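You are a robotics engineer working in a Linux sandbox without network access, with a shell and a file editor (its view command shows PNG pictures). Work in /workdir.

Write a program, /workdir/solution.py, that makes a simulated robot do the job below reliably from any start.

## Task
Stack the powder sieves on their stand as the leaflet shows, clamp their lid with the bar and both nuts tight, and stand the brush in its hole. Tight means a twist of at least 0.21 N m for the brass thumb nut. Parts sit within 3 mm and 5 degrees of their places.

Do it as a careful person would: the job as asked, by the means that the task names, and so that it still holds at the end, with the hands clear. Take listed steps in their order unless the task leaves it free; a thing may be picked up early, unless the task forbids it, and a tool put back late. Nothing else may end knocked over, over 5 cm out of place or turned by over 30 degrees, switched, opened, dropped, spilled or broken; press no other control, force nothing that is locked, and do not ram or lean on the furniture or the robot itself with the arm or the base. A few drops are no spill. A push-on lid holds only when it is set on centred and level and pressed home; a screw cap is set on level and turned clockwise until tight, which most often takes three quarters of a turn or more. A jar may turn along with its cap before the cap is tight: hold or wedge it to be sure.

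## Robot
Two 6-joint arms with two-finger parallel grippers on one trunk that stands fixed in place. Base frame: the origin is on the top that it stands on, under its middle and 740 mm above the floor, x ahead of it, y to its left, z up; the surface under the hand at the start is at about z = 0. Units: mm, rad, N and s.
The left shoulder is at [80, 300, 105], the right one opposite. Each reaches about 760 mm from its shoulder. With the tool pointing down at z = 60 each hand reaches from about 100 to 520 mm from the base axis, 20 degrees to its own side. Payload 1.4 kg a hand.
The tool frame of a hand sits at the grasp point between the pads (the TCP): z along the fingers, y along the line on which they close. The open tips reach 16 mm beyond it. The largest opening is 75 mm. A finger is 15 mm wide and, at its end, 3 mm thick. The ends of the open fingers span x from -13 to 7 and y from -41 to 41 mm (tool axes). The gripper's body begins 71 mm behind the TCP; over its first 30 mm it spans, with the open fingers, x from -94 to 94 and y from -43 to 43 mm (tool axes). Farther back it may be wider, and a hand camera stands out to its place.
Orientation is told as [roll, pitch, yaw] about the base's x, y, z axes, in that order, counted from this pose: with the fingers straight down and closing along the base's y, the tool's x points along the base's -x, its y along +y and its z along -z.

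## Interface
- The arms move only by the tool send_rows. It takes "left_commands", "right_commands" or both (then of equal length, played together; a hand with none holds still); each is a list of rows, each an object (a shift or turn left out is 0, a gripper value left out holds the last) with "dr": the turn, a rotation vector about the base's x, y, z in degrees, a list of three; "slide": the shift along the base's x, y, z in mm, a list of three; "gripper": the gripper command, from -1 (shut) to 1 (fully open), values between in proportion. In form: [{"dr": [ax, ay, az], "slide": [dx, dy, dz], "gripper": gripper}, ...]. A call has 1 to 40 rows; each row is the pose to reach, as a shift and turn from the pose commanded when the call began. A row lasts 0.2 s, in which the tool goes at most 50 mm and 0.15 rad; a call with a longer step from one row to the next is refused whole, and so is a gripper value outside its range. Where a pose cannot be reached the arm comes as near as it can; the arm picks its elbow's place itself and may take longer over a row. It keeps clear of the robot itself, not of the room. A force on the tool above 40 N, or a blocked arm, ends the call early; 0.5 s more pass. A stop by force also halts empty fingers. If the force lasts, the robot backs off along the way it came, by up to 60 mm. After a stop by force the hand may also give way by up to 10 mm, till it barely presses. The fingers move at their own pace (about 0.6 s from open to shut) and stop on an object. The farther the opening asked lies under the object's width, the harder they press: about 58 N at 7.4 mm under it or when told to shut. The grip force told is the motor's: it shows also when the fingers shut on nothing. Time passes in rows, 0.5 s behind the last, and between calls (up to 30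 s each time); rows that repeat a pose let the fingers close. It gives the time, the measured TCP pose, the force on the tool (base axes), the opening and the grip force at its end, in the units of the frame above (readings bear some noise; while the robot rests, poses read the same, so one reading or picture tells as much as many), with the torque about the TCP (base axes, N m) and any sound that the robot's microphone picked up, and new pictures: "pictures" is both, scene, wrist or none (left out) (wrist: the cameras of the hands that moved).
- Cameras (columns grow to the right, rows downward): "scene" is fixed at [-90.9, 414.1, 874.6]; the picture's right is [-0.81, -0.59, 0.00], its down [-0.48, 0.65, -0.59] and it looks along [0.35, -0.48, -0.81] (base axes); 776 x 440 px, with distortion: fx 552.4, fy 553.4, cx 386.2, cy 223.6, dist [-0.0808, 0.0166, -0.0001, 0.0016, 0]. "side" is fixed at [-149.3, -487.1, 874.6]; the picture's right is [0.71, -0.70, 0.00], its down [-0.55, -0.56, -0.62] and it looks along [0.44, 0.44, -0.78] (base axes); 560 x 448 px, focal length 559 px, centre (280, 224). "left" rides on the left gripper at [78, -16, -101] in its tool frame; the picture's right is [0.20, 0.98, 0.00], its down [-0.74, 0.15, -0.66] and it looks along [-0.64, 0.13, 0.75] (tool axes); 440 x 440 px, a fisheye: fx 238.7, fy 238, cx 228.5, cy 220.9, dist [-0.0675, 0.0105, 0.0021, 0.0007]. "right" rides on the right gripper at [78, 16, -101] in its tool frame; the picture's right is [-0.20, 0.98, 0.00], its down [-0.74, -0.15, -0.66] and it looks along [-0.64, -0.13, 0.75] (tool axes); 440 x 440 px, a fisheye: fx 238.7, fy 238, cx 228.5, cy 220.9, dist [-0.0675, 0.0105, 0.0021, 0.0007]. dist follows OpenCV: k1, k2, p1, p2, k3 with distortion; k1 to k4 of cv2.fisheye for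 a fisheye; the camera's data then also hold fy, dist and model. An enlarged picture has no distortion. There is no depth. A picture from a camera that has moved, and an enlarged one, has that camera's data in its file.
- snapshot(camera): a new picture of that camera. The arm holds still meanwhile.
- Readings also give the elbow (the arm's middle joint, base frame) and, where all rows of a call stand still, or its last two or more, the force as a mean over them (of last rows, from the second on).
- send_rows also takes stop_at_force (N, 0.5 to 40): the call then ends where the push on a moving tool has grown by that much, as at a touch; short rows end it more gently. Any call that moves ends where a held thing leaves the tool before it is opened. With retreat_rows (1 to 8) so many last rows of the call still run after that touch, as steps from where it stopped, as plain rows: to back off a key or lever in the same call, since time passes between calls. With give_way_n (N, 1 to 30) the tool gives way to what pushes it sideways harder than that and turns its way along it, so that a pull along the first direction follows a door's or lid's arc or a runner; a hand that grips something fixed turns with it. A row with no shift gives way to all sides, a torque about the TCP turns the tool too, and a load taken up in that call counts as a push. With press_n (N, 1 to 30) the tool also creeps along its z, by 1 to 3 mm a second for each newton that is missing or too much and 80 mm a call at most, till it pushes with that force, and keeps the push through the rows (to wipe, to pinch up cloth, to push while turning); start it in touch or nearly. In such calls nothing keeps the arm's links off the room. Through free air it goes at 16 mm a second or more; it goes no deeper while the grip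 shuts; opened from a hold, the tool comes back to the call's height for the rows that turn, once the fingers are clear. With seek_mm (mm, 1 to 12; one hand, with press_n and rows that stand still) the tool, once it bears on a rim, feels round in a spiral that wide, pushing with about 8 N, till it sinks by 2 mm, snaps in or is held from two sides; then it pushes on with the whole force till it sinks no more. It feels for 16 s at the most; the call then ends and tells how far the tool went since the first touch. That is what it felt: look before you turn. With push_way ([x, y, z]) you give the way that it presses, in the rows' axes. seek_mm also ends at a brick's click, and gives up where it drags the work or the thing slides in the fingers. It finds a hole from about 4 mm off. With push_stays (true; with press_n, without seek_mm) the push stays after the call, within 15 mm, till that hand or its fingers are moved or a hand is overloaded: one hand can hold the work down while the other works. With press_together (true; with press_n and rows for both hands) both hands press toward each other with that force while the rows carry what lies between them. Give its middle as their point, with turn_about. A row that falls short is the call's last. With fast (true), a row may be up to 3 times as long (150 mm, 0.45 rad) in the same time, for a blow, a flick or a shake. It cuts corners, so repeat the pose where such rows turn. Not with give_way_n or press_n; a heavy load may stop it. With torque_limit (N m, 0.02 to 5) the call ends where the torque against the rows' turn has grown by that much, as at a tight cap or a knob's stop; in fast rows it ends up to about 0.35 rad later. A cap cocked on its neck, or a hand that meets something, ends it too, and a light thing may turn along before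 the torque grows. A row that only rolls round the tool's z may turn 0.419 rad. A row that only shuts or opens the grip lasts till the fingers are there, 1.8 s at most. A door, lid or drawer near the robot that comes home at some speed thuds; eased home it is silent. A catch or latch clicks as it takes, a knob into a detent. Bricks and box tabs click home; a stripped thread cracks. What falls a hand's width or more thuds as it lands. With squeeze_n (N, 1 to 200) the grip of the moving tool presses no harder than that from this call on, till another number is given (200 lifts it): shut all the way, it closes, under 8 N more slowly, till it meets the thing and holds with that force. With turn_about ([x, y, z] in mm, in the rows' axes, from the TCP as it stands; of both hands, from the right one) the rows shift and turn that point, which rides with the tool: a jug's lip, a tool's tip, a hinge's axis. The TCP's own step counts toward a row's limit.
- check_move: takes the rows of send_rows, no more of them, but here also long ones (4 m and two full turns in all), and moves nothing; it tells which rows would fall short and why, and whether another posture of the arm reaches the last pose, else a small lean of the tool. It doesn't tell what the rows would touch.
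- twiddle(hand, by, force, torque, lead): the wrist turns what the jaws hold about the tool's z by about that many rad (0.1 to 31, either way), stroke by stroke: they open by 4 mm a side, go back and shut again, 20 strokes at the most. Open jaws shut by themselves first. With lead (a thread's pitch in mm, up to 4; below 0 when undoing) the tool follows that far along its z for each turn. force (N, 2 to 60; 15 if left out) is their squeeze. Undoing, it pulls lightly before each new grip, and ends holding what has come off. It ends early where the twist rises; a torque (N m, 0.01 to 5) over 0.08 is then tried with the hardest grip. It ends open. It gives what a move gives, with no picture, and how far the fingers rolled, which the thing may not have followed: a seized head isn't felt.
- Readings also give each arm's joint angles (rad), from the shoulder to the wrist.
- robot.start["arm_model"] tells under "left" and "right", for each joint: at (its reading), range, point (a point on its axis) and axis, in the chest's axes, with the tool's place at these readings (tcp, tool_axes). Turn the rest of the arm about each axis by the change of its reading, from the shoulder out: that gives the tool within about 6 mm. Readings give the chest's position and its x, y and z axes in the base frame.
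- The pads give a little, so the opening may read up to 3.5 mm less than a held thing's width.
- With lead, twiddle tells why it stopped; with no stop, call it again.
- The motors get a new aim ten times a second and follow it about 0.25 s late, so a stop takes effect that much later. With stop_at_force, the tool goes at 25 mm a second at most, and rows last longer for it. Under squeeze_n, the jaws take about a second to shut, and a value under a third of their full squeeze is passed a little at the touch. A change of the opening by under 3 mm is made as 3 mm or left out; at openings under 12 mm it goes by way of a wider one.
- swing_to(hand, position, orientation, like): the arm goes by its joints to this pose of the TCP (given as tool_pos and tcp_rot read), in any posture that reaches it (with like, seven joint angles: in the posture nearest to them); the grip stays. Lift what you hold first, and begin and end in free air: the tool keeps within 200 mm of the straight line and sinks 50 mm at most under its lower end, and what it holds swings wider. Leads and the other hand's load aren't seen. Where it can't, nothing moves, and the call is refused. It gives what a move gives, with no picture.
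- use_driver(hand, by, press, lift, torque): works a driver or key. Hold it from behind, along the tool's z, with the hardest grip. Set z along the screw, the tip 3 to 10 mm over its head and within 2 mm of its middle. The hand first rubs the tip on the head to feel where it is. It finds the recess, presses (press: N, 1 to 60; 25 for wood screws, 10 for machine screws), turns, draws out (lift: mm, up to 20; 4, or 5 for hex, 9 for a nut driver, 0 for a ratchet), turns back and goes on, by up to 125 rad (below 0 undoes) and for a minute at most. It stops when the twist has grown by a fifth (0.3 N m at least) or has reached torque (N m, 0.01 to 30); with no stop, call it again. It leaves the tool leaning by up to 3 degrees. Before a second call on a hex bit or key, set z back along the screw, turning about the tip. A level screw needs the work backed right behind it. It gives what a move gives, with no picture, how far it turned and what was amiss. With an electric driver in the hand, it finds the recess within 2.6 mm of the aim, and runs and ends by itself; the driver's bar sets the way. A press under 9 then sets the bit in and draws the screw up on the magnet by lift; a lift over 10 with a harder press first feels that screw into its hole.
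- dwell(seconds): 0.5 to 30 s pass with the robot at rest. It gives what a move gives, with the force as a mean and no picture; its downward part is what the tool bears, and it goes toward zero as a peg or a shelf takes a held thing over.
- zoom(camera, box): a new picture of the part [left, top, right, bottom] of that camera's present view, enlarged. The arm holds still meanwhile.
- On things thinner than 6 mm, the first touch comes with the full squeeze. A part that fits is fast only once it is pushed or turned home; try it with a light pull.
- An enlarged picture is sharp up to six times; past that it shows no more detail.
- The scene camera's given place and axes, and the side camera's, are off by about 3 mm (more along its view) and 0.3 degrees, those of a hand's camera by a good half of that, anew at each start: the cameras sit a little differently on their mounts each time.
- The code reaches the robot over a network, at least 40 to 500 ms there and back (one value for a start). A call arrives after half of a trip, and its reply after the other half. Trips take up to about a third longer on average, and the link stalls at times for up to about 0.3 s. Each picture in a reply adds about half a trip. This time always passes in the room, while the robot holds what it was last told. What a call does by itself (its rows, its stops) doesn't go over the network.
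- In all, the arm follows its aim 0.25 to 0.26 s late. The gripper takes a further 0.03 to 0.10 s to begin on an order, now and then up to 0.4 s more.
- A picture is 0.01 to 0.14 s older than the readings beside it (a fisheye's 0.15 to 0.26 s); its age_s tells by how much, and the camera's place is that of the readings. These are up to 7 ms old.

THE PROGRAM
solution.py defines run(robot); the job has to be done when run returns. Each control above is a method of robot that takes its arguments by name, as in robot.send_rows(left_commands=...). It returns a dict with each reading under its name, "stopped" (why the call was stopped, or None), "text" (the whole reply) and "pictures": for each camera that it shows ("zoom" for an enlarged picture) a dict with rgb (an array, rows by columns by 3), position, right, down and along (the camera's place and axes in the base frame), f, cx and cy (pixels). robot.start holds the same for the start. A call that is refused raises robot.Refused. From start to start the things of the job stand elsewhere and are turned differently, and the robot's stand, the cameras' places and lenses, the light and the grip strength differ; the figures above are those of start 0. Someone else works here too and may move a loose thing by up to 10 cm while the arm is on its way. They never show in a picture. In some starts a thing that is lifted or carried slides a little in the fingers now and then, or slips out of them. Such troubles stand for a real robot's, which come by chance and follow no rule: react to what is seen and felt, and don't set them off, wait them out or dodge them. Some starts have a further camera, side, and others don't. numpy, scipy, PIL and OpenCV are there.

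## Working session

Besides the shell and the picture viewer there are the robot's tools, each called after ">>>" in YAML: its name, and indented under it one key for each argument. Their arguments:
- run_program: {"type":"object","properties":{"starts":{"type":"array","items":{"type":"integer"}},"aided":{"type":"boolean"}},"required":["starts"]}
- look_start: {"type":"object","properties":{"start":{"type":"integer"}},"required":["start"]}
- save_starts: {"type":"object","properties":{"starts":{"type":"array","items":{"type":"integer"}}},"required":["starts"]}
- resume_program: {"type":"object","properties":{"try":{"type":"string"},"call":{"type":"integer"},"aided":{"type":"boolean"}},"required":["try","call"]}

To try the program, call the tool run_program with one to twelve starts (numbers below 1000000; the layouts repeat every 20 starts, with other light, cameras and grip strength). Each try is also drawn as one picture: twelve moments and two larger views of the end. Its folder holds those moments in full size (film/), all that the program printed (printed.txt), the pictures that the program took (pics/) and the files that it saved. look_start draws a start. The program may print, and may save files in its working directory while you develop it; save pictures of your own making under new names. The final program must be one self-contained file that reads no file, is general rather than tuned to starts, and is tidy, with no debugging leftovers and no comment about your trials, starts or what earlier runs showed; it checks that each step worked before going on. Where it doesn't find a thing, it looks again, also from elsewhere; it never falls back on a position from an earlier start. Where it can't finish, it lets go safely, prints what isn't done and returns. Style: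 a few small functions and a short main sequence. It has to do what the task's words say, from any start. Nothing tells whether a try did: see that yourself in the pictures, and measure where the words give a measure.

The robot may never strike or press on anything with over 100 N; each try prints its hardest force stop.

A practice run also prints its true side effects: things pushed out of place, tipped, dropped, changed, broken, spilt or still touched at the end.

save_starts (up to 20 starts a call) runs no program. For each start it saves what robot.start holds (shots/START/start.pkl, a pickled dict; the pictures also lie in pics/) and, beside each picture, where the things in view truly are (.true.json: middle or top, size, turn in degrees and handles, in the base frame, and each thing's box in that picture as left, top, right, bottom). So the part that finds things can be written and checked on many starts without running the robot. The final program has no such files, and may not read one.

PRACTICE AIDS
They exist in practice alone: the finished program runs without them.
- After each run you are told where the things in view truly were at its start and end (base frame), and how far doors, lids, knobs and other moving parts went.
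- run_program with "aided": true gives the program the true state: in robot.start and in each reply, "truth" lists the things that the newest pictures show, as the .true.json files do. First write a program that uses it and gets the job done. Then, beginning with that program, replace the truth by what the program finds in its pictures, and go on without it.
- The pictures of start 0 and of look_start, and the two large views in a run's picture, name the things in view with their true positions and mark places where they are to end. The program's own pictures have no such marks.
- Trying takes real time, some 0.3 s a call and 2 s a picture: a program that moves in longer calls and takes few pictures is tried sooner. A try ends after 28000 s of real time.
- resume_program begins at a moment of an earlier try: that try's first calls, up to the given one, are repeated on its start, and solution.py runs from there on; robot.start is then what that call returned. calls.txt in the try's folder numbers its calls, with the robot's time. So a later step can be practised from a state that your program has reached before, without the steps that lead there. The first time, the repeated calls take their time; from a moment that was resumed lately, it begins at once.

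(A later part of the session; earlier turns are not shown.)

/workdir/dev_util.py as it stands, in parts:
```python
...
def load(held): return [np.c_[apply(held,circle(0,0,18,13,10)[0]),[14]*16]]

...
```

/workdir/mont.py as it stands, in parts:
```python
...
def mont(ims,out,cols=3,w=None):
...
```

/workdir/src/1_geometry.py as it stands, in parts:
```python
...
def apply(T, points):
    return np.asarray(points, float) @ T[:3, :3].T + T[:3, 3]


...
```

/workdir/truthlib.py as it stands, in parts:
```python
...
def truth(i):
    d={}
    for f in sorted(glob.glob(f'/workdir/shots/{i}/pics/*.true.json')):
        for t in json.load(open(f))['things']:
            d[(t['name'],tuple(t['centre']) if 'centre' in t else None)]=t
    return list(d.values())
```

```bash
cd /workdir && cat src/4_room.py dev_common.py dev_util.py dev_job.py dev_exp.py devlib.py build.sh
```

```text
# ---------------------------------------------------------------- the room

FURNITURE = [(Shape(slabs=[(70, -15, 160, 315, 0, BOARD_TOP), (0, 0, 2000, 2000, -99, 0)], step=999), pose()),
             (Shape(slabs=[(100, 0, 100, 330, -50, 285)], step=999), pose((246, 0, 0)) @ turn(Y, 20))]
MOUNTS = Shape(rounds=[(0, 0, 50, 0, 50), (-8, 0, 42, 0, 130), (-50, 0, 45, 0, 300),
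                       (60, 300, 58, 0, 110), (60, -300, 58, 0, 110)])


class Room:
    """What stands where, and the ways between it."""

    def __init__(self):
        self.things, self.chance = {'stand': (STAND, pose())}, np.random.default_rng(0)

    def clearance(self, arm, q, gap, load=(), skip=()):
        """The least room between the arm at these joint angles and anything else, its own upper arm included."""
        points, radii, _ = arm.body(q + arm.offsets, gap, load)
        solids = FURNITURE + [thing for name, thing in self.things.items() if name not in skip]
        gaps = [shape.distance(apply(inv(T), points + arm.base)) for shape, T in solids]
        points, _, pivots = arm.body(q, gap, load)
        hand, bone = points - pivots[..., 1:2, :], unit(pivots[..., 2:3, :] - pivots[..., 1:2, :])
        aside = norm(hand - np.maximum((hand * bone).sum(-1, keepdims=True), 0) * bone, axis=-1) - 52
        aside[..., -12:] = np.inf
        return (np.min(gaps + [aside, MOUNTS.distance(points)], 0) - radii).min(-1)

    def travel(self, arm, goal, load=(), skip=(), grip=None):
        """Go to these joint angles, by way of one or two others if something is in the way."""
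        start, gap = arm.q, max(arm.gap, grip or 0)
        ends = self.clearance(arm, np.array([start, goal]), gap, load, skip)
        if ends[1] < 0 or not arm.can_reach(goal):
            raise Trouble('there is no room for the hand')

        def free(way):
            q = np.vstack([np.linspace(a, b, 2 + int(abs(a - b).max() / 0.04)) for a, b in zip(way, way[1:])])
            need = np.minimum(25, np.minimum(ends[0] + 20 * norm(q - start, axis=1),
                                             ends[1] + 20 * norm(q - goal, axis=1)) - 2)
            return all((self.clearance(arm, q[k::4], gap, load, skip) > need[k::4]).all() for k in range(min(4, len(q))))

        def via(near):
            pull = self.chance.uniform(0, 1, 6) * self.chance.uniform(0, 1)
            q = near + pull * (arm.high(near) - near) + self.chance.normal(0, 0.08, 6)
            return np.clip(q, arm.limits[0] + 0.05, arm.limits[1] - 0.05)

        ways = [[start, via(start), via(goal), goal] for _ in range(150)]
        ways += [[start, via(start + (goal - start) * self.chance.uniform()), goal] for _ in range(100)]
        for way in sorted(ways + [[start, goal]], key=lambda way: norm(np.diff(way, axis=0), axis=1).sum()):
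            if free(way) and 'fall short' not in arm.check(way[1:]):
                if arm.follow(way[1:], grip=grip):
                    raise Trouble('the way is blocked')
                return
        raise Trouble('there is no free way')


# ======== dev
import pickle, os, traceback
np.set_printoptions(precision=2,suppress=True,linewidth=170)
OUT=open('log.txt','w')
def log(*a): print(*a,file=OUT,flush=True)
def vec(T): return np.r_[T[:3,3],np.degrees(rotvec(T[:3,:3]))]
VIEWS=[]
def keep(v,tag,items=()):
    im=v.lens['rgb'][:,:,::-1].copy()
    im[v.clear==0]=im[v.clear==0]*.7+(40,0,0)
    for shape,T,*c in items:
        P,u,n=v.outline(shape,T,*c)
        for p in u: cv2.circle(im,(int(p[0]*16),int(p[1]*16)),10,(255,0,255),-1,cv2.LINE_AA,4)
    cv2.imwrite('o%03d_%s.jpg'%(len(VIEWS),tag),im); VIEWS.append((tag,v.lens,v.camera,[i[1] for i in items]))
    pickle.dump(VIEWS[-1],open('o%03d_%s.pkl'%(len(VIEWS)-1,tag),'wb'))
NAMES={'steel sieve pan':'pan','sieve lid':'lid','clamp bar':'bar','sieve brush':'brush','brass thumb nut':'nut'}
def true_things(tr,S):
    out={}
    for t in tr:
        n=NAMES.get(t['name'],t['name'].split()[0] if 'powder' in t['name'] else None)
        if n is None: continue
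        if n=='nut': n='nut1' if 'nut1' not in out else 'nut2'
        c=np.array(t['centre'])-S; R=np.eye(3)
        if t['tilt'] and n!='brush':
            d=c[:2]-(70,-15); e=abs(d)-(160,315); k=int(e[1]>e[0]); w=np.zeros(3); w[k]=np.sign(d[k])
            R=rot(np.cross(Z,w)*np.radians(t['tilt']))
        if n=='bar': R=rot(Z*np.radians(t['yaw']+90))
        out[n]=({'lid':LID,'bar':BAR,'brush':BRUSH,'nut1':NUT,'nut2':NUT}.get(n,SIEVE),pose(c,R)@lift(-t['size'][2]/2))
    return out
_send=Arm.send
def _logged(self,*a,**k):
    r=_send(self,*a,**k)
    if r: log('  STOP',self.side,r,[l for l in self.reply['text'].split('\n') if not l.startswith(('left_','right_','chest','clock'))])
    return r
Arm.send=_logged

STAND_BOX=np.array([[x,y,z] for x in(-50,50) for y in(-115,85) for z in(12,32)]+[[0,62,228],[0,-62,228]],float)
def box(shape,T,m=8):
    p=np.vstack([f[0] for f in shape.fixed]); lo,hi=p.min(0)-m,p.max(0)+m
    return apply(T,list(product(*zip(lo,hi))))
def sight_stand(a,first=False,hide=(),slack=(30,.3)):
    v=a.look().without(*hide)
    T,s=v.search(STAND,[pose((x,y,0)) for x in(-50,0,50) for y in(-120,-60,0,60,120)] if first else [pose()],40 if first else 20,slack=slack)
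    if s>.4:
        z=a.look(apply(T,STAND_BOX)).without(*hide); T2,s2=z.fit(STAND,T,slack=slack); keep(z,'stand',[(STAND,T2)])
        log('stand',a.side,vec(T2),'%.2f %.2f'%(s,s2))
        if s2>.4:
            old=a.tool(); a.learn(T2); return a.tool()@inv(old)@T2
    log('stand not seen',s)
def grasp(h,yaw,lean): return hand_pose((0,0,h),yaw,lean)@lift(-8)
def base_q(a,p,yaw,lean): return a.joints(pose(a.base)@hand_pose(np.array(p)*(1,a.sign,1),yaw*a.sign,lean))[0]
def load(held): return [np.c_[apply(held,circle(0,0,18,13,10)[0]),[14]*16]]

def begin(robot):
    tr=robot.start['truth']; S=np.array([t['centre'] for t in tr if t['name']=='sieve stand'][0])*[1,1,0]+[0,15,0]
    arms=[Arm(robot,s) for s in('left','right')]; room=Room(); room.things=true_things(tr,S); log(list(room.things))
    for a in arms:
        a.follow([base_q(a,(395,300,165),0,8),base_q(a,(350,320,290),0,35),base_q(a,(240,200,295),-45,36)]); sight_stand(a,True)
        a.follow([base_q(a,(260,320,170),-35,8)]); sight_stand(a)
        room.travel(a,base_q(a,(300,380,280),10,35))
    return S,arms,room
def truly(robot,name):
    r=robot.snapshot(camera='scene')
    return [(t['centre'],t['tilt'],t['yaw']) for t in r['truth'] if name in t['name']]
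def best_pick(room,a,name,G):
    (q,m),(q2,m2)=a.joints(G),a.joints(lift(40)@G)
    c=np.minimum(room.clearance(a,q,50,skip=[name]),room.clearance(a,q2,50))
    merit=np.minimum(np.minimum(m,m2)*60,c); i=merit.argmax(); return i,q2[i],merit[i]
SHAPE={'lid':LID,'bar':BAR,'brush':BRUSH,'nut1':NUT,'nut2':NUT}
def save(S,arms,room,tag,robot):
    pickle.dump((S,[{k:v for k,v in a.__dict__.items() if k!='robot'} for a in arms],{n:T for n,(s,T) in room.things.items()}),open('state_%s.pkl'%tag,'wb')); log('SAVED',tag,robot.dwell(seconds=.5)['clock'])
def restore(robot,path):
    S,ds,things=pickle.load(open('/workdir/runs/'+path,'rb')); arms=[]
    for d in ds:
        a=Arm.__new__(Arm); a.__dict__.update(d); a.robot=robot; arms.append(a)
    room=Room(); room.things={n:(SHAPE.get(n,SIEVE),T) for n,T in things.items()}
    return S,arms,room
def view_pose(room,a,name,h,dist,leans):
    shape,P=room.things[name]; c=apply(P,(0,0,h))
    G=np.array([hand_pose(c,y,l)@pose((-d,0,-e)) for y in range(-180,180,15) for l in leans for d,e in dist])
    q,m=a.joints(G); cl=room.clearance(a,q,75); merit=np.minimum(m*100,np.minimum(cl,25)); i=merit.argmax(); return q[i],merit[i]

from collections import namedtuple
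Kind = namedtuple('Kind', 'shape height point free hold gaps leans yaws')
ROUND = range(-180, 180, 15)
KINDS = {'sieve': Kind(SIEVE, 26, (-3, 0, 1.5), 24, 75, (30, 40), (5, 12, 20, 28, 35), ROUND),
         'lid': Kind(LID, 21, (0, 0, 10), 42, 0, (16, 23), (5, 15, 25, 30, 35, 40), ROUND),
         'bar': Kind(BAR, 5, (0, 0, 10), 46, 0, (20, 26), (20, 30, 35, 40, 45), (-90, 90)),
         'nut': Kind(NUT, 12, (0, 0, 10), 50, 0, (24, 30), (5, 15, 25, 30, 35, 40), ROUND),
         'brush': Kind(BRUSH, 52, (0, 0, 9), 36, 0, (7, 14), (45, 52, 60), ROUND)}
def kind_of(name): return KINDS.get(name.rstrip('12'), KINDS['sieve'])
def grasp(kind, yaw, lean): return hand_pose((0, 0, kind.height), yaw, lean) @ pose(-np.array(kind.point))
def load_of(kind, held): return [np.pad(apply(held, kind.shape.points[::4]), ((0, 0), (0, 1)))]

def ease(room, arm, name, poses, gap):
    """How easily the hand takes each row of these poses: its least room and joint margin."""
    q, margin = arm.joints(poses)
    merit = margin.min(1) * 120
    good = merit > 0
    if good.any():
        merit[good] = np.minimum(merit[good], room.clearance(arm, q[good], gap, skip=[name]).min(1) + 5)
    return merit

def plan(room, arms, name, start, goal, way, yaws=None):
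    kind, options = kind_of(name), []
    for arm, lean in product(arms, kind.leans):
        grasps = np.array([grasp(kind, yaw, lean) for yaw in kind.yaws])
        ends = grasps if yaws is None else np.array([grasp(kind, yaw, lean) for yaw in yaws])
        put = ease(room, arm, name, np.array([pose(off) @ goal @ ends for off in way]).swapaxes(0, 1), kind.free if kind.hold == 0 else 36)
        if put.max() > 0:
            take = ease(room, arm, name, np.array([start @ lift(h) @ grasps for h in (0, 45)]).swapaxes(0, 1), max(kind.free, 36))
            for i in np.argsort(-take)[:3]:
                worst = min(take[i], put.max())
                options.append((min(worst, 14) + 0.05 * (min(take[i], 40) + min(put.max(), 40)), arm, grasps[i], (yaws or kind.yaws)[put.argmax()], lean, kind.yaws[i], take[i], put.max()))
    for merit, arm, *rest in sorted(options, key=lambda o: -o[0])[:8]:
        if merit > 9 and arm.can_reach(*arm.joints([start @ lift(45) @ rest[0], start @ rest[0]])[0]):
            log('plan', name, '%.1f' % merit, arm.side, rest[1:]); return arm, *rest[:2]

def sight(room, arm, hide=(), slack=(30, .3)):
    shape = room.things['stand'][0]
    v = arm.look().without(*hide); T, s = v.search(shape, [pose()], 20, slack=slack)
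    z = arm.look(apply(T, STAND_BOX)).without(*hide); T, s2 = z.fit(shape, T, slack=slack); keep(z, 'stand', [(shape, T)])
    log('  stand', arm.side, vec(T), '%.2f %.2f' % (s, s2))
    if s2 < .4: raise Trouble('stand not seen')
    return T

def see(arm, name, T, margin, slack):
    shape = kind_of(name).shape
    z = arm.look(shape.box(T, margin)); T2, s = z.search(shape, [T], 3 * margin, slack=slack); keep(z, name, [(shape, T2)])
    log('  see', name, vec(inv(T) @ T2), '%.2f' % s, 'at', T2[:3, 3]); return T2

def take(room, arm, name, rel):
    kind = kind_of(name); P = room.things[name][1]
    room.travel(arm, arm.joints(P @ lift(45) @ rel)[0], grip=kind.free)
    for h in (45, 22):
        arm.settle(P @ lift(h) @ rel, 1.0); P = see(arm, name, P, 15, (15, .15))
    arm.settle(P @ lift(20) @ rel, .7); arm.settle(P @ rel, 1.0, step=8); arm.grip(kind.hold); log('  gap', arm.gap)
    held = inv(arm.tool()) @ P
    arm.follow(arm.straight(lift(40) @ arm.tool()), 15); del room.things[name]
    return inv(arm.tool()) @ see(arm, name, arm.tool() @ held, 6, (4, .05))

def hand_for(held, T, yaw):
    up = held[:3, 2]; A = hand_pose((0, 0, 0), yaw, np.degrees(np.arctan2(-up[0], -up[2])))
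    return T @ pose(-(A @ held)[:3, 3]) @ A
def cloud(arm, name, held): return [apply(arm.tool() @ held, kind_of(name).shape.points)]
def park(room, a): room.travel(a, base_q(a, (300, 380, 280), 10, 35))
def side_look(room, arms, a, name, held):
    b = arms[a is arms[0]]
    T = pose(a.base) @ hand_pose((270, 120 * a.sign, 225), -50 * a.sign, 35)
    room.travel(a, a.joints(T)[0], load_of(kind_of(name), held))
    room.travel(b, base_q(b, (270, 150, 200), -55, 38)); keep(b.look(kind_of(name).shape.box(a.tool() @ held, 25)), 'side'); park(room, b)
def run(robot):
    S,arms,room=restore(robot,'011_start2/state_black.pkl'); room.things['stand']=(stand_shape(180),pose())
    room.things['lid']=(LID,pose((-101,-343,2))@pose(axes=rot(np.radians([14.8,-10.4,0]))))
    name='lid'; goal=lift(174); way=[(-70,0,14),(0,0,14),(-35,0,14),(0,0,0)]; kind=kind_of(name)
    p=plan(room,arms,name,room.things[name][1],goal,way)
    if p is None:
        spot=pose((-55,-150,12)); a,rel,yaw=plan(room,arms,name,room.things[name][1],spot,[(0,0,40),(0,0,0)])
        held=take(room,a,name,rel); room.travel(a,a.joints(hand_for(held,lift(40)@spot,yaw))[0],load_of(kind,held))
        r=a.follow(a.straight(hand_for(held,lift(-12)@spot,yaw)),3,stop_at_force=8); log('touch',r,(a.tool()@held)[:3,3],a.force,truly(robot,'lid')); room.things[name]=(LID,a.tool()@held)
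        a.grip(kind.free); a.follow(a.straight(lift(40)@a.tool())); park(room,a)
        p=plan(room,arms,name,room.things[name][1],goal,way)
    a,rel,yaw=p; held=take(room,a,name,rel); side_look(room,arms,a,name,held)
    room.travel(a,a.joints(hand_for(held,pose(way[0])@goal,yaw))[0],load_of(kind,held))
    for off in way[:2]:
        St=sight(room,a,cloud(a,name,held)); a.settle(hand_for(held,St@pose(off)@goal,yaw),.7,step=10)
    St=sight(room,a,cloud(a,name,held)); held=inv(a.tool())@see(a,name,a.tool()@held,6,(4,.05))
    a.settle(hand_for(held,St@lift(9)@goal,yaw),.4,step=6)
    a.follow(a.straight(hand_for(held,St@lift(-1)@goal,yaw)),2); log(' down',vec(inv(St@goal)@a.tool()@held),a.force,truly(robot,'lid'))
    a.grip(kind.free); a.follow(a.straight(lift(14)@a.tool()),8); a.follow(a.straight(pose((-60,0,0))@a.tool()),15); room.things[name]=(LID,goal); log(truly(robot,'lid'))
    park(room,a); save(S,arms,room,name,robot)
    name='bar'; goal=lift(200); way=[(0,0,32),(0,0,0)]; kind=kind_of(name)
    a,rel,yaw=plan(room,arms,name,room.things[name][1],goal,way); held=take(room,a,name,rel)
    def bar_hand(T):
        return max((T@turn(Z,k)@inv(held) for k in (0,180)),key=lambda H:(H[:3,:3]*hand_pose((0,0,0),yaw,35)[:3,:3]).sum())
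    room.travel(a,a.joints(bar_hand(lift(38)@goal))[0],load_of(kind,held))
    for h in (32,27):
        St=sight(room,a,cloud(a,name,held)); held=inv(a.tool())@see(a,name,a.tool()@held,6,(4,.05)); a.settle(bar_hand(St@lift(h)@goal),.4,step=6)
    keep(a.look(BAR.box(a.tool()@held,10)),'hover',[(STAND,St)])
    for h in (18,10,-1):
        r=a.follow(a.straight(bar_hand(St@lift(h)@goal)),2,stop_at_force=10); log(' down',r,vec(inv(St@goal)@a.tool()@held),a.force,truly(robot,'bar'),truly(robot,'stand'))
    a.grip(kind.free); a.follow(a.straight(lift(25)@a.tool()),8); room.things[name]=(BAR,goal); log(truly(robot,'bar'))
    keep(a.look(BAR.box(a.tool()@held,30)),'after'); park(room,a); save(S,arms,room,name,robot)
import pickle,sys,glob,json
exec(''.join(open(f).read() for f in sorted(glob.glob('/workdir/src/*.py'))))
from mont import mont
np.set_printoptions(precision=2,suppress=True,linewidth=170)
def show(v,items,s=2,r=12):
    im=cv2.resize(v.lens['rgb'][:,:,::-1],None,fx=s,fy=s,interpolation=cv2.INTER_CUBIC).copy()
    for shape,T,*c in items:
        P,u,n=v.outline(shape,T,*c)
        for p in (u+.5)*s-.5: cv2.circle(im,(int(p[0]*16),int(p[1]*16)),r,(255,0,255),-1,cv2.LINE_AA,4)
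    return im
#!/bin/bash
cd /workdir; cat src/*.py "$@" > solution.py; python3 -m py_compile solution.py && wc -l solution.py
```

View /workdir/start0/pics/000_scene.png

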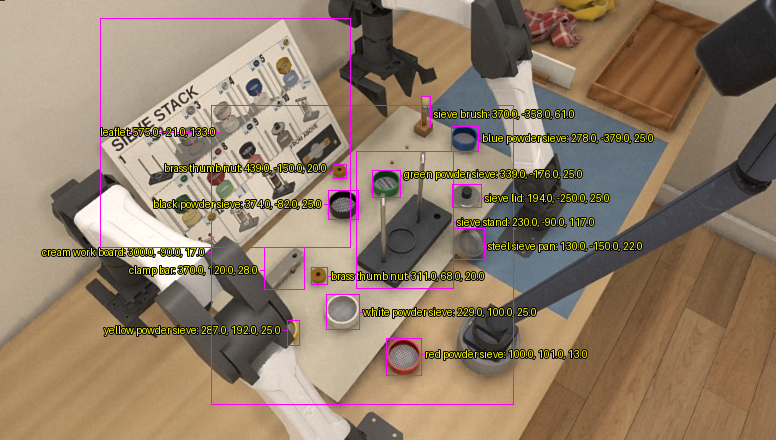

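```bash
cd /workdir && ls runs runs/018_start2 runs/018_start2/film | head -120; cat runs/018_start2/log.txt; ls shots/0 shots/0/pics; cat mont.py last.sh truthlib.py
```

```text
runs:
002_start8
003_start8
004_start8
005_start2
005_start7
006_start8
007_start0
007_start3
008_start2
009_start2
010_start2
011_start2
012_start2
013_start2
014_start2
015_start2
016_start2
017_start2
018_start2

runs/018_start2:
calls.txt
film
film.png
log.txt
o000_lid.jpg
o000_lid.pkl
o001_lid.jpg
o001_lid.pkl
o002_lid.jpg
o002_lid.pkl
o003_lid.jpg
o003_lid.pkl
o004_lid.jpg
o004_lid.pkl
o005_lid.jpg
o005_lid.pkl
o006_side.jpg
o006_side.pkl
o007_stand.jpg
o007_stand.pkl
o008_stand.jpg
o008_stand.pkl
o009_stand.jpg
o009_stand.pkl
o010_lid.jpg
o010_lid.pkl
o011_bar.jpg
o011_bar.pkl
o012_bar.jpg
o012_bar.pkl
o013_bar.jpg
o013_bar.pkl
o014_stand.jpg
o014_stand.pkl
o015_bar.jpg
o015_bar.pkl
o016_stand.jpg
o016_stand.pkl
o017_bar.jpg
o017_bar.pkl
o018_hover.jpg
o018_hover.pkl
o019_after.jpg
o019_after.pkl
pics
printed.txt
solution.py
state_bar.pkl
state_lid.pkl

runs/018_start2/film:
00_466s.png
01_491s.png
02_523s.png
03_548s.png
04_553s.png
05_584s.png
06_599s.png
07_601s.png
08_601s.png
09_603s.png
10_606s.png
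11_611s.png
plan lid 11.5 right [0, 5, -60, np.float64(10.01715364627968), np.float64(19.412741612215942)]
  see lid [-1.58  0.96 -0.23  1.47 -0.75  0.16] 0.62 at [-102.53 -341.98    1.75]
  see lid [-0.43 -0.97  0.03 -0.41  0.15  0.02] 0.59 at [-102.93 -342.91    1.43]
  gap 18.5
  see lid [-0.96  0.87  1.54 -1.38  1.76 -0.1 ] 0.51 at [-102.52 -343.12   42.19]
  STOP right stopped in row 19 (right hand): the force on the tool changed by as much as was asked; the commanded pose now lies on the row's line, as far along as the tool got ["right joints allow a turn about the tool's z of: [1.222, -2.967]", "stopped in row 19 (right hand): the force on the tool changed by as much as was asked; the commanded pose now lies on the row's line, as far along as the tool got"]
touch stopped in row 19 (right hand): the force on the tool changed by as much as was asked; the commanded pose now lies on the row's line, as far along as the tool got [ -56.69 -148.      8.43] [-2.4 -3.6  1.1] [([225.0, -123.0, 25.0], 1, -12.0)]
plan lid 12.9 right [90, 25, 30, np.float64(14.13873060241427), np.float64(11.60382544559522)]
  see lid [ 4.45  3.13 -2.7   1.6  -1.96  0.23] 0.68 at [ -57.2  -142.7     5.52]
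  see lid [-1.78 -2.64  4.13  0.14 -0.15 -0.53] 0.62 at [ -55.74 -145.56    9.62]
  gap 18.5
  see lid [-0.45 -1.22 -0.17 -0.21 -0.25 -0.31] 0.58 at [ -55.21 -145.4    49.11]
  stand right [-1.17  3.01 -0.18  0.68 -0.02  0.17] 0.65 0.64
  stand right [-0.56  2.75 -0.1   0.75 -0.12  0.08] 0.66 0.64
  stand right [-0.91  1.24  1.53  0.72  0.38 -0.03] 0.61 0.67
  see lid [ 0.22  0.27 -0.32  0.28  0.06  0.09] 0.54 at [ -0.51   1.03 187.48]
 down [-1.05 -0.29  1.48  0.16 -0.74 60.02] [1.7 2.5 9. ] [([279.0, 23.0, 193.0], 1, -12.0)]
[([278.0, 26.0, 187.0], 0, -10.0)]
SAVED lid 558.7
plan bar 14.9 left [-90, 30, -90, np.float64(13.302860875614503), np.float64(17.70384757729331)]
  see bar [-3.14 -1.48 -7.03  0.04 -0.79 -0.42] 0.71 at [136.86 193.52  16.97]
  see bar [ 0.55  1.03  1.54  0.64 -1.88  0.27] 0.77 at [137.39 194.54  18.52]
  gap 23.3
  see bar [ 1.98 -3.52 -2.13 -0.48 -4.97 -0.35] 0.67 at [140.08 190.03  54.81]
  stand left [ 0.18 -0.07 -1.03 -0.44 -0.28 -0.09] 0.58 0.63
  see bar [-0.03  0.12  0.07 -0.02  0.93 -0.01] 0.58 at [ -1.34  -2.53 238.32]
  stand left [ 1.27  0.64 -1.12 -0.87 -0.38  0.15] 0.62 0.63
  see bar [-0.07 -0.12 -0.01 -0.16  1.17 -0.14] 0.58 at [ -0.17   2.92 228.79]
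 down None [-0.15  0.02 18.98 -0.16 -0.1  -0.02] [ 3.7 -1.9  6.4] [([280.0, 34.0, 227.0], 5, -89.0)] [([280.0, 10.0, 117.0], 0, -90.0)]
  STOP left stopped in row 6 (left hand): the force on the tool changed by as much as was asked; the commanded pose now lies on the row's line, as far along as the tool got ["left joints allow a turn about the tool's z of: [1.396, -2.793]", "stopped in row 6 (left hand): the force on the tool changed by as much as was asked; the commanded pose now lies on the row's line, as far along as the tool got"]
 down stopped in row 6 (left hand): the force on the tool changed by as much as was asked; the commanded pose now lies on the row's line, as far along as the tool got [ 0.68  0.11 18.48 -1.16 -1.15  0.08] [-1.3  0.3  0.5] [([280.0, 34.0, 227.0], 4, -89.0)] [([280.0, 10.0, 117.0], 0, -90.0)]
  STOP left stopped in row 3 (left hand): the force on the tool changed by as much as was asked; the commanded pose now lies on the row's line, as far along as the tool got ["left joints allow a turn about the tool's z of: [1.396, -2.793]", "stopped in row 3 (left hand): the force on the tool changed by as much as was asked; the commanded pose now lies on the row's line, as far along as the tool got"]
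 down stopped in row 3 (left hand): the force on the tool changed by as much as was asked; the commanded pose now lies on the row's line, as far along as the tool got [ 1.42 -0.63 18.47 -1.55 -1.32  0.07] [-4.3  2.3 -4.4] [([280.0, 33.0, 227.0], 3, -89.0)] [([280.0, 10.0, 117.0], 0, -90.0)]
[([280.0, 33.0, 227.0], 0, -89.0)]
SAVED bar 611.3
shots/0:
pics
start.pkl

shots/0/pics:
000_left.json
000_left.png
000_left.true.json
000_right.json
000_right.png
000_right.true.json
000_scene.json
000_scene.png
000_scene.true.json
000_side.json
000_side.png
000_side.true.json
import sys,cv2,numpy as np
def mont(ims,out,cols=3,w=None):
    ims=[cv2.imread(i) if isinstance(i,str) else i for i in ims]
    if w: ims=[cv2.resize(i,(w,int(i.shape[0]*w/i.shape[1])),interpolation=cv2.INTER_AREA if w<i.shape[1] else cv2.INTER_CUBIC) for i in ims]
    H=max(i.shape[0] for i in ims);W=max(i.shape[1] for i in ims)
    rows=(len(ims)+cols-1)//cols
    M=np.zeros((rows*H,cols*W,3),np.uint8)
    for k,i in enumerate(ims):
        M[k//cols*H:k//cols*H+i.shape[0],k%cols*W:k%cols*W+i.shape[1]]=i
    cv2.imwrite(out,M)
if __name__=='__main__':
    mont(sys.argv[4:],sys.argv[1],int(sys.argv[2]),int(sys.argv[3]) or None)
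#!/bin/bash
ls -d /workdir/runs/* | tail -1
import json,glob
def truth(i):
    d={}
    for f in sorted(glob.glob(f'/workdir/shots/{i}/pics/*.true.json')):
        for t in json.load(open(f))['things']:
            d[(t['name'],tuple(t['centre']) if 'centre' in t else None)]=t
    return list(d.values())
```

```bash
cd /workdir/runs/018_start2 && python3 ../../mont.py /tmp/m.png 3 440 o011_bar.jpg o012_bar.jpg o013_bar.jpg o014_stand.jpg o015_bar.jpg o016_stand.jpg o017_bar.jpg o018_hover.jpg o019_after.jpg; grep -n "558.7\|dwell" calls.txt | tail; tail -3 calls.txt
```

```text
75:75 83.5 s dwell
129:129 141.3 s dwell
189:189 208.6 s dwell
249:249 272.8 s dwell
310:310 343.3 s dwell
369:369 402.5 s dwell
430:430 467.0 s dwell
522:522 558.7 s dwell
583:583 611.3 s dwell
581 606.2 s check_move
582 610.2 s send_rows
583 611.3 s dwell
```

View /tmp/m.png

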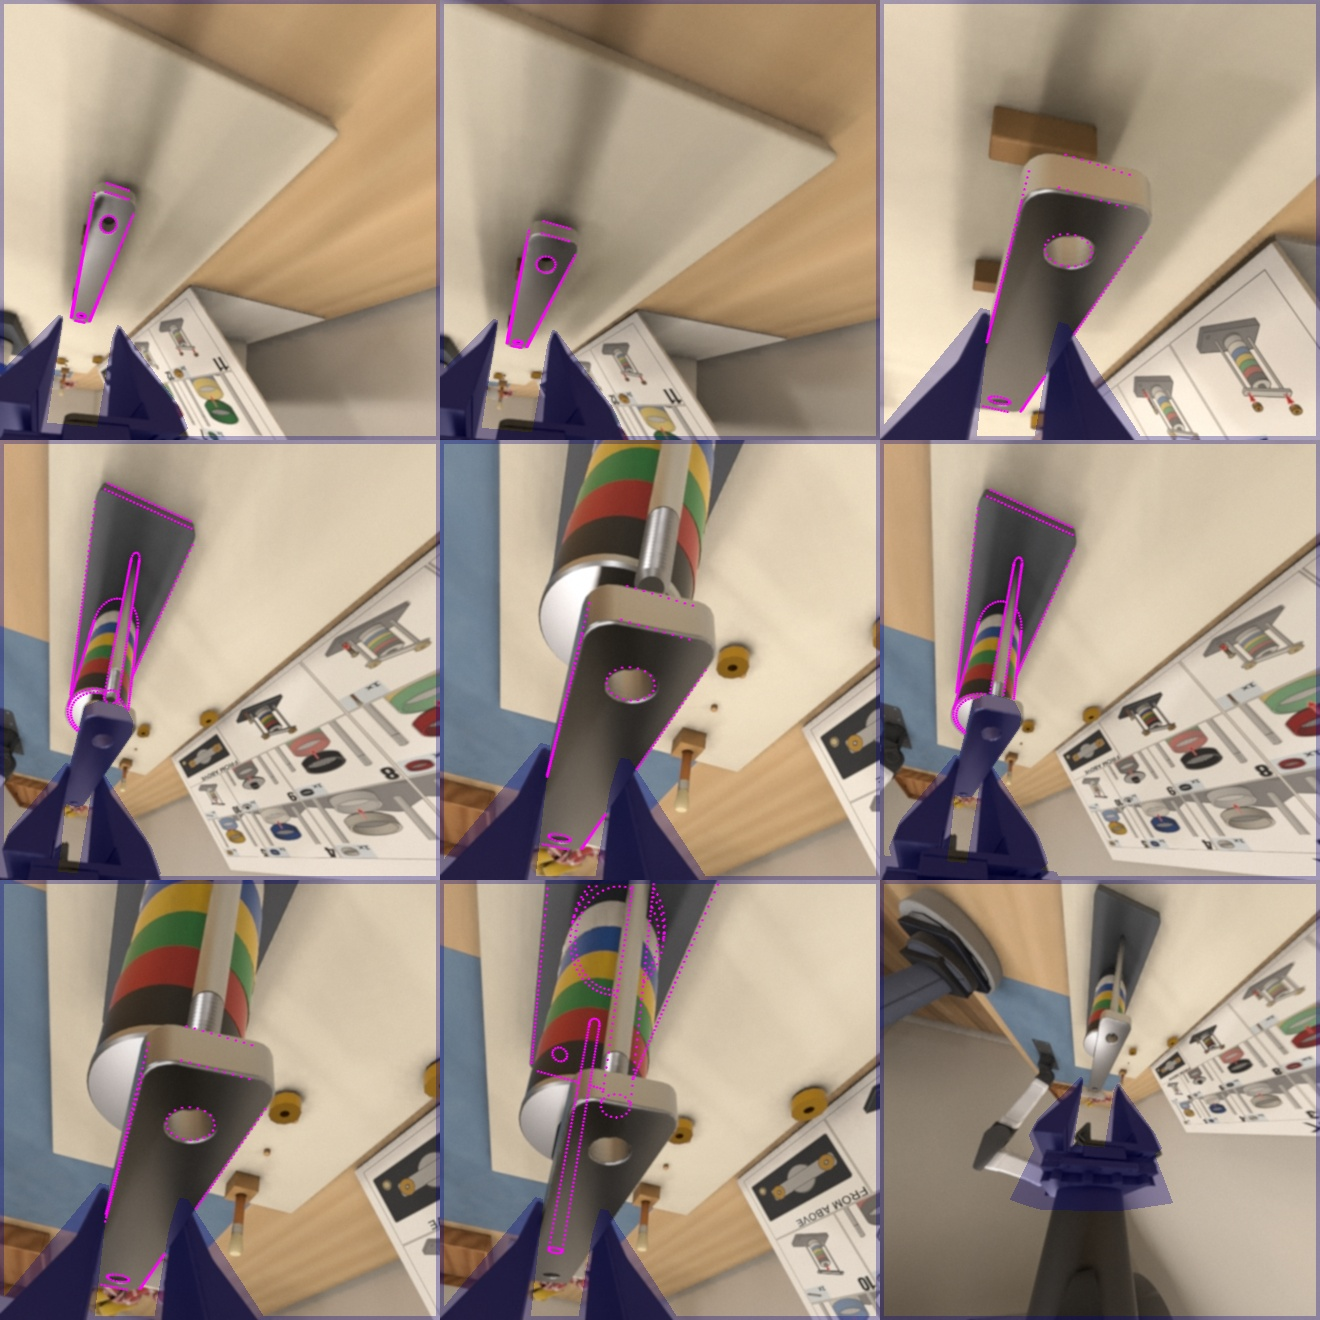

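```bash
cd /workdir && python3 - <<'E'
from truthlib import truth
for t in truth(2): print({k:v for k,v in t.items() if k not in('box',)})
E
cat dims.py | head -60
```

```text
{'name': 'steel sieve pan', 'centre': [208.0, -171.0, 25.0], 'size': [56.0, 56.0, 26.0], 'yaw': 29.0, 'tilt': 0, 'foot_top_z': [12.0, 38.0]}
{'name': 'white powder sieve', 'centre': [155.0, 148.0, 13.0], 'size': [56.0, 56.0, 26.0], 'yaw': 101.0, 'tilt': 0, 'foot_top_z': [0.0, 26.0]}
{'name': 'blue powder sieve', 'centre': [335.0, -288.0, 25.0], 'size': [56.0, 56.0, 26.0], 'yaw': -66.0, 'tilt': 0, 'foot_top_z': [12.0, 38.0]}
{'name': 'yellow powder sieve', 'centre': [361.0, 337.0, 21.0], 'size': [56.0, 56.0, 26.0], 'yaw': -82.0, 'tilt': 24, 'foot_top_z': [-3.0, 46.0]}
{'name': 'green powder sieve', 'centre': [340.0, -160.0, 25.0], 'size': [56.0, 56.0, 26.0], 'yaw': -90.0, 'tilt': 0, 'foot_top_z': [12.0, 38.0]}
{'name': 'red powder sieve', 'centre': [230.0, 269.0, 25.0], 'size': [56.0, 56.0, 26.0], 'yaw': 81.0, 'tilt': 0, 'foot_top_z': [12.0, 38.0]}
{'name': 'black powder sieve', 'centre': [441.0, 20.0, 25.0], 'size': [56.0, 56.0, 26.0], 'yaw': 86.0, 'tilt': 0, 'foot_top_z': [12.0, 38.0]}
{'name': 'sieve lid', 'centre': [181.0, -320.0, 20.0], 'size': [56.0, 56.0, 26.0], 'yaw': -70.0, 'tilt': 19, 'foot_top_z': [-5.0, 45.0]}
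{'name': 'clamp bar', 'centre': [420.0, 220.0, 28.0], 'size': [140.0, 24.0, 8.0], 'yaw': -90.0, 'tilt': 0, 'foot_top_z': [24.0, 32.0]}
{'name': 'sieve brush', 'centre': [420.0, -258.0, 61.0], 'size': [17.0, 17.0, 97.0], 'yaw': -90.0, 'tilt': 0, 'foot_top_z': [12.0, 109.0]}
{'name': 'brass thumb nut', 'centre': [402.0, -124.0, 20.0], 'size': [28.0, 28.0, 16.0], 'yaw': 89.0, 'tilt': 0, 'foot_top_z': [12.0, 28.0]}
{'name': 'brass thumb nut', 'centre': [493.0, -53.0, 20.0], 'size': [28.0, 28.0, 16.0], 'yaw': -63.0, 'tilt': 0, 'foot_top_z': [12.0, 28.0]}
{'name': 'cream work board', 'centre': [350.0, 10.0, 17.0], 'size': [630.0, 320.0, 34.0], 'yaw': -90.0, 'tilt': 0, 'foot_top_z': [0.0, 34.0]}
{'name': 'sieve stand', 'centre': [280.0, 10.0, 117.0], 'size': [190.0, 90.0, 211.0], 'yaw': -90.0, 'tilt': 0, 'foot_top_z': [12.0, 223.0]}
{'name': 'divider', 'centre': [315.0, -600.0, 34.0], 'size': [189.0, 8.0, 58.0], 'yaw': 0.0, 'tilt': 0, 'foot_top_z': [5.0, 63.0]}
{'name': 'slotted block', 'centre': [315.0, -600.0, 10.0], 'size': [80.0, 40.0, 20.0], 'yaw': 0.0, 'tilt': 0, 'foot_top_z': [0.0, 20.0]}
from devlib import *
from scipy.optimize import minimize
def views(pat):
    out=[]
    for f in sorted(glob.glob(pat)):
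        tag,lens,cam,Ts=pickle.load(open(f,'rb')); out.append([View(lens,cam),Ts[0]])
    return out
def tune(build,x0,vs,steps=(1,.5,.25,.1),slack=(30,.3)):
    x=np.array(x0,float)
    def score(x,upd=False):
        sh=build(*x); tot=0
        for v in vs:
            T,s=v[0].fit(sh,v[1],reaches=(8,5,3,2) if upd else (4,2,2),slack=slack); tot+=s
            if upd: v[1]=T
        return tot/len(vs)
    for st in steps:
        best=score(x,True)
        for rep in range(3):
            ch=False
            for i in range(len(x)):
                for d in (st,-st):
                    y=x.copy(); y[i]+=d; s=score(y)
                    if s>best+1e-4: best,x,ch=s,y,True; break
            if not ch: break
    print(x,'%.3f'%score(x,True)); return x
if __name__=='__main__':
    vs=views('runs/011_start2/o00[0-3]_stand.pkl')
    x=tune(lambda ro,ri,h,rr,top,hx,hy,hr:Shape(rounds=[(0,0,ro,32,h),(0,55,rr,32,top),(0,-55,rr,32,top)],bores=[(0,0,ri,32,h),(hx,hy,hr,14,32)],slabs=[(0,-15,45,95,12,32)],step=3),[28,25,39,3.9,222,-22,-88,6.5],vs)
    vs=views('runs/011_start2/o*_[gbyr]*[enwd].pkl'); vs=[v for v in vs][:6]; print(len(vs))
    x=tune(lambda ri,h,rf:Shape(rounds=[(0,0,28,h,26),(0,0,rf,0,h)],bores=[(0,0,ri,6,26)]),[25,6,23.5],vs)
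    vs=views('runs/013_start2/o*lid.pkl')
    x=tune(lambda a,r,t:Shape(rounds=[(0,0,28,6,a),(0,0,r,a,t)],step=1),[10,10,25],vs)
    ims=[show(vs[0][0],[(Shape(rounds=[(0,0,28,6,x[0]),(0,0,x[1],x[0],x[2])],step=1),vs[0][1])],1,8)]
    vs=views('runs/013_start2/o*bar.pkl')
    x=tune(lambda r,y:Shape(slabs=[(0,0,12,70,0,8)],bores=[(0,y,r,0,8),(0,-y,r,0,8)],step=1),[5.2,55],vs)
    vs=views('runs/013_start2/o*nut1.pkl')
    x=tune(lambda r,b:Shape(rounds=[(0,0,r,0,16)],bores=[(0,0,b,0,16)],step=1),[13.8,4.2],vs)
    ims+=[show(v[0],[(Shape(rounds=[(0,0,x[0],0,16)],bores=[(0,0,x[1],0,16)],step=1),v[1])],1,8) for v in vs[1:]]
    vs=views('runs/013_start2/o*brush.pkl')
    B=Shape(slabs=[(0,0,15,15,0,22)],bores=[(0,0,6.5,0,22)],step=1)
    for v in vs:
        v[1]=v[0].search(B,[pose((140,-283,z)) for z in (0,6,12)],60,slack=(15,.1))[0]; print(vec(v[1]) if 0 else v[1][:3,3])
    x=tune(lambda a,b:Shape(slabs=[(0,0,a,a,0,22)],bores=[(0,0,b,0,22)],step=1),[15,6.5],vs)
    ims+=[show(v[0],[(Shape(slabs=[(0,0,x[0],x[0],0,22)],rounds=[(0,0,5.5,22,60),(0,0,6,60,72),(0,0,8.5,90,91),(0,0,5,96,97)],step=1.5),v[1])],1,8) for v in vs]
    mont(ims,'v/a.png',4,480)
```

```bash
mkdir -p /tmp/w && cd /workdir && cat > /tmp/w/bar.py <<'E'
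import sys; sys.path.insert(0,'/workdir')
from devlib import *
ims=[]
for f in ['o013_bar','o015_bar','o017_bar']:
    tag,lens,cam,Ts=pickle.load(open('/workdir/runs/018_start2/%s.pkl'%f,'rb'))
    im=cv2.resize(lens['rgb'][:,:,::-1],None,fx=2,fy=2,interpolation=cv2.INTER_CUBIC)
    ims.append(im[200:880,100:620]); print(lens['f'],(inv(cam)@Ts[0])[:3,3], apply(inv(Ts[0]),cam[:3,3]))
mont(ims,'/tmp/m.png',3)
E
python3 /tmp/w/bar.py
```

```text
404.3 [  1.1  -18.9  139.64] [-12.25 123.73  66.31]
414.6 [  1.07 -18.88 139.5 ] [-13.3  123.6   66.06]
414.6 [  0.98 -18.87 139.6 ] [-14.87 123.5   66.14]
```

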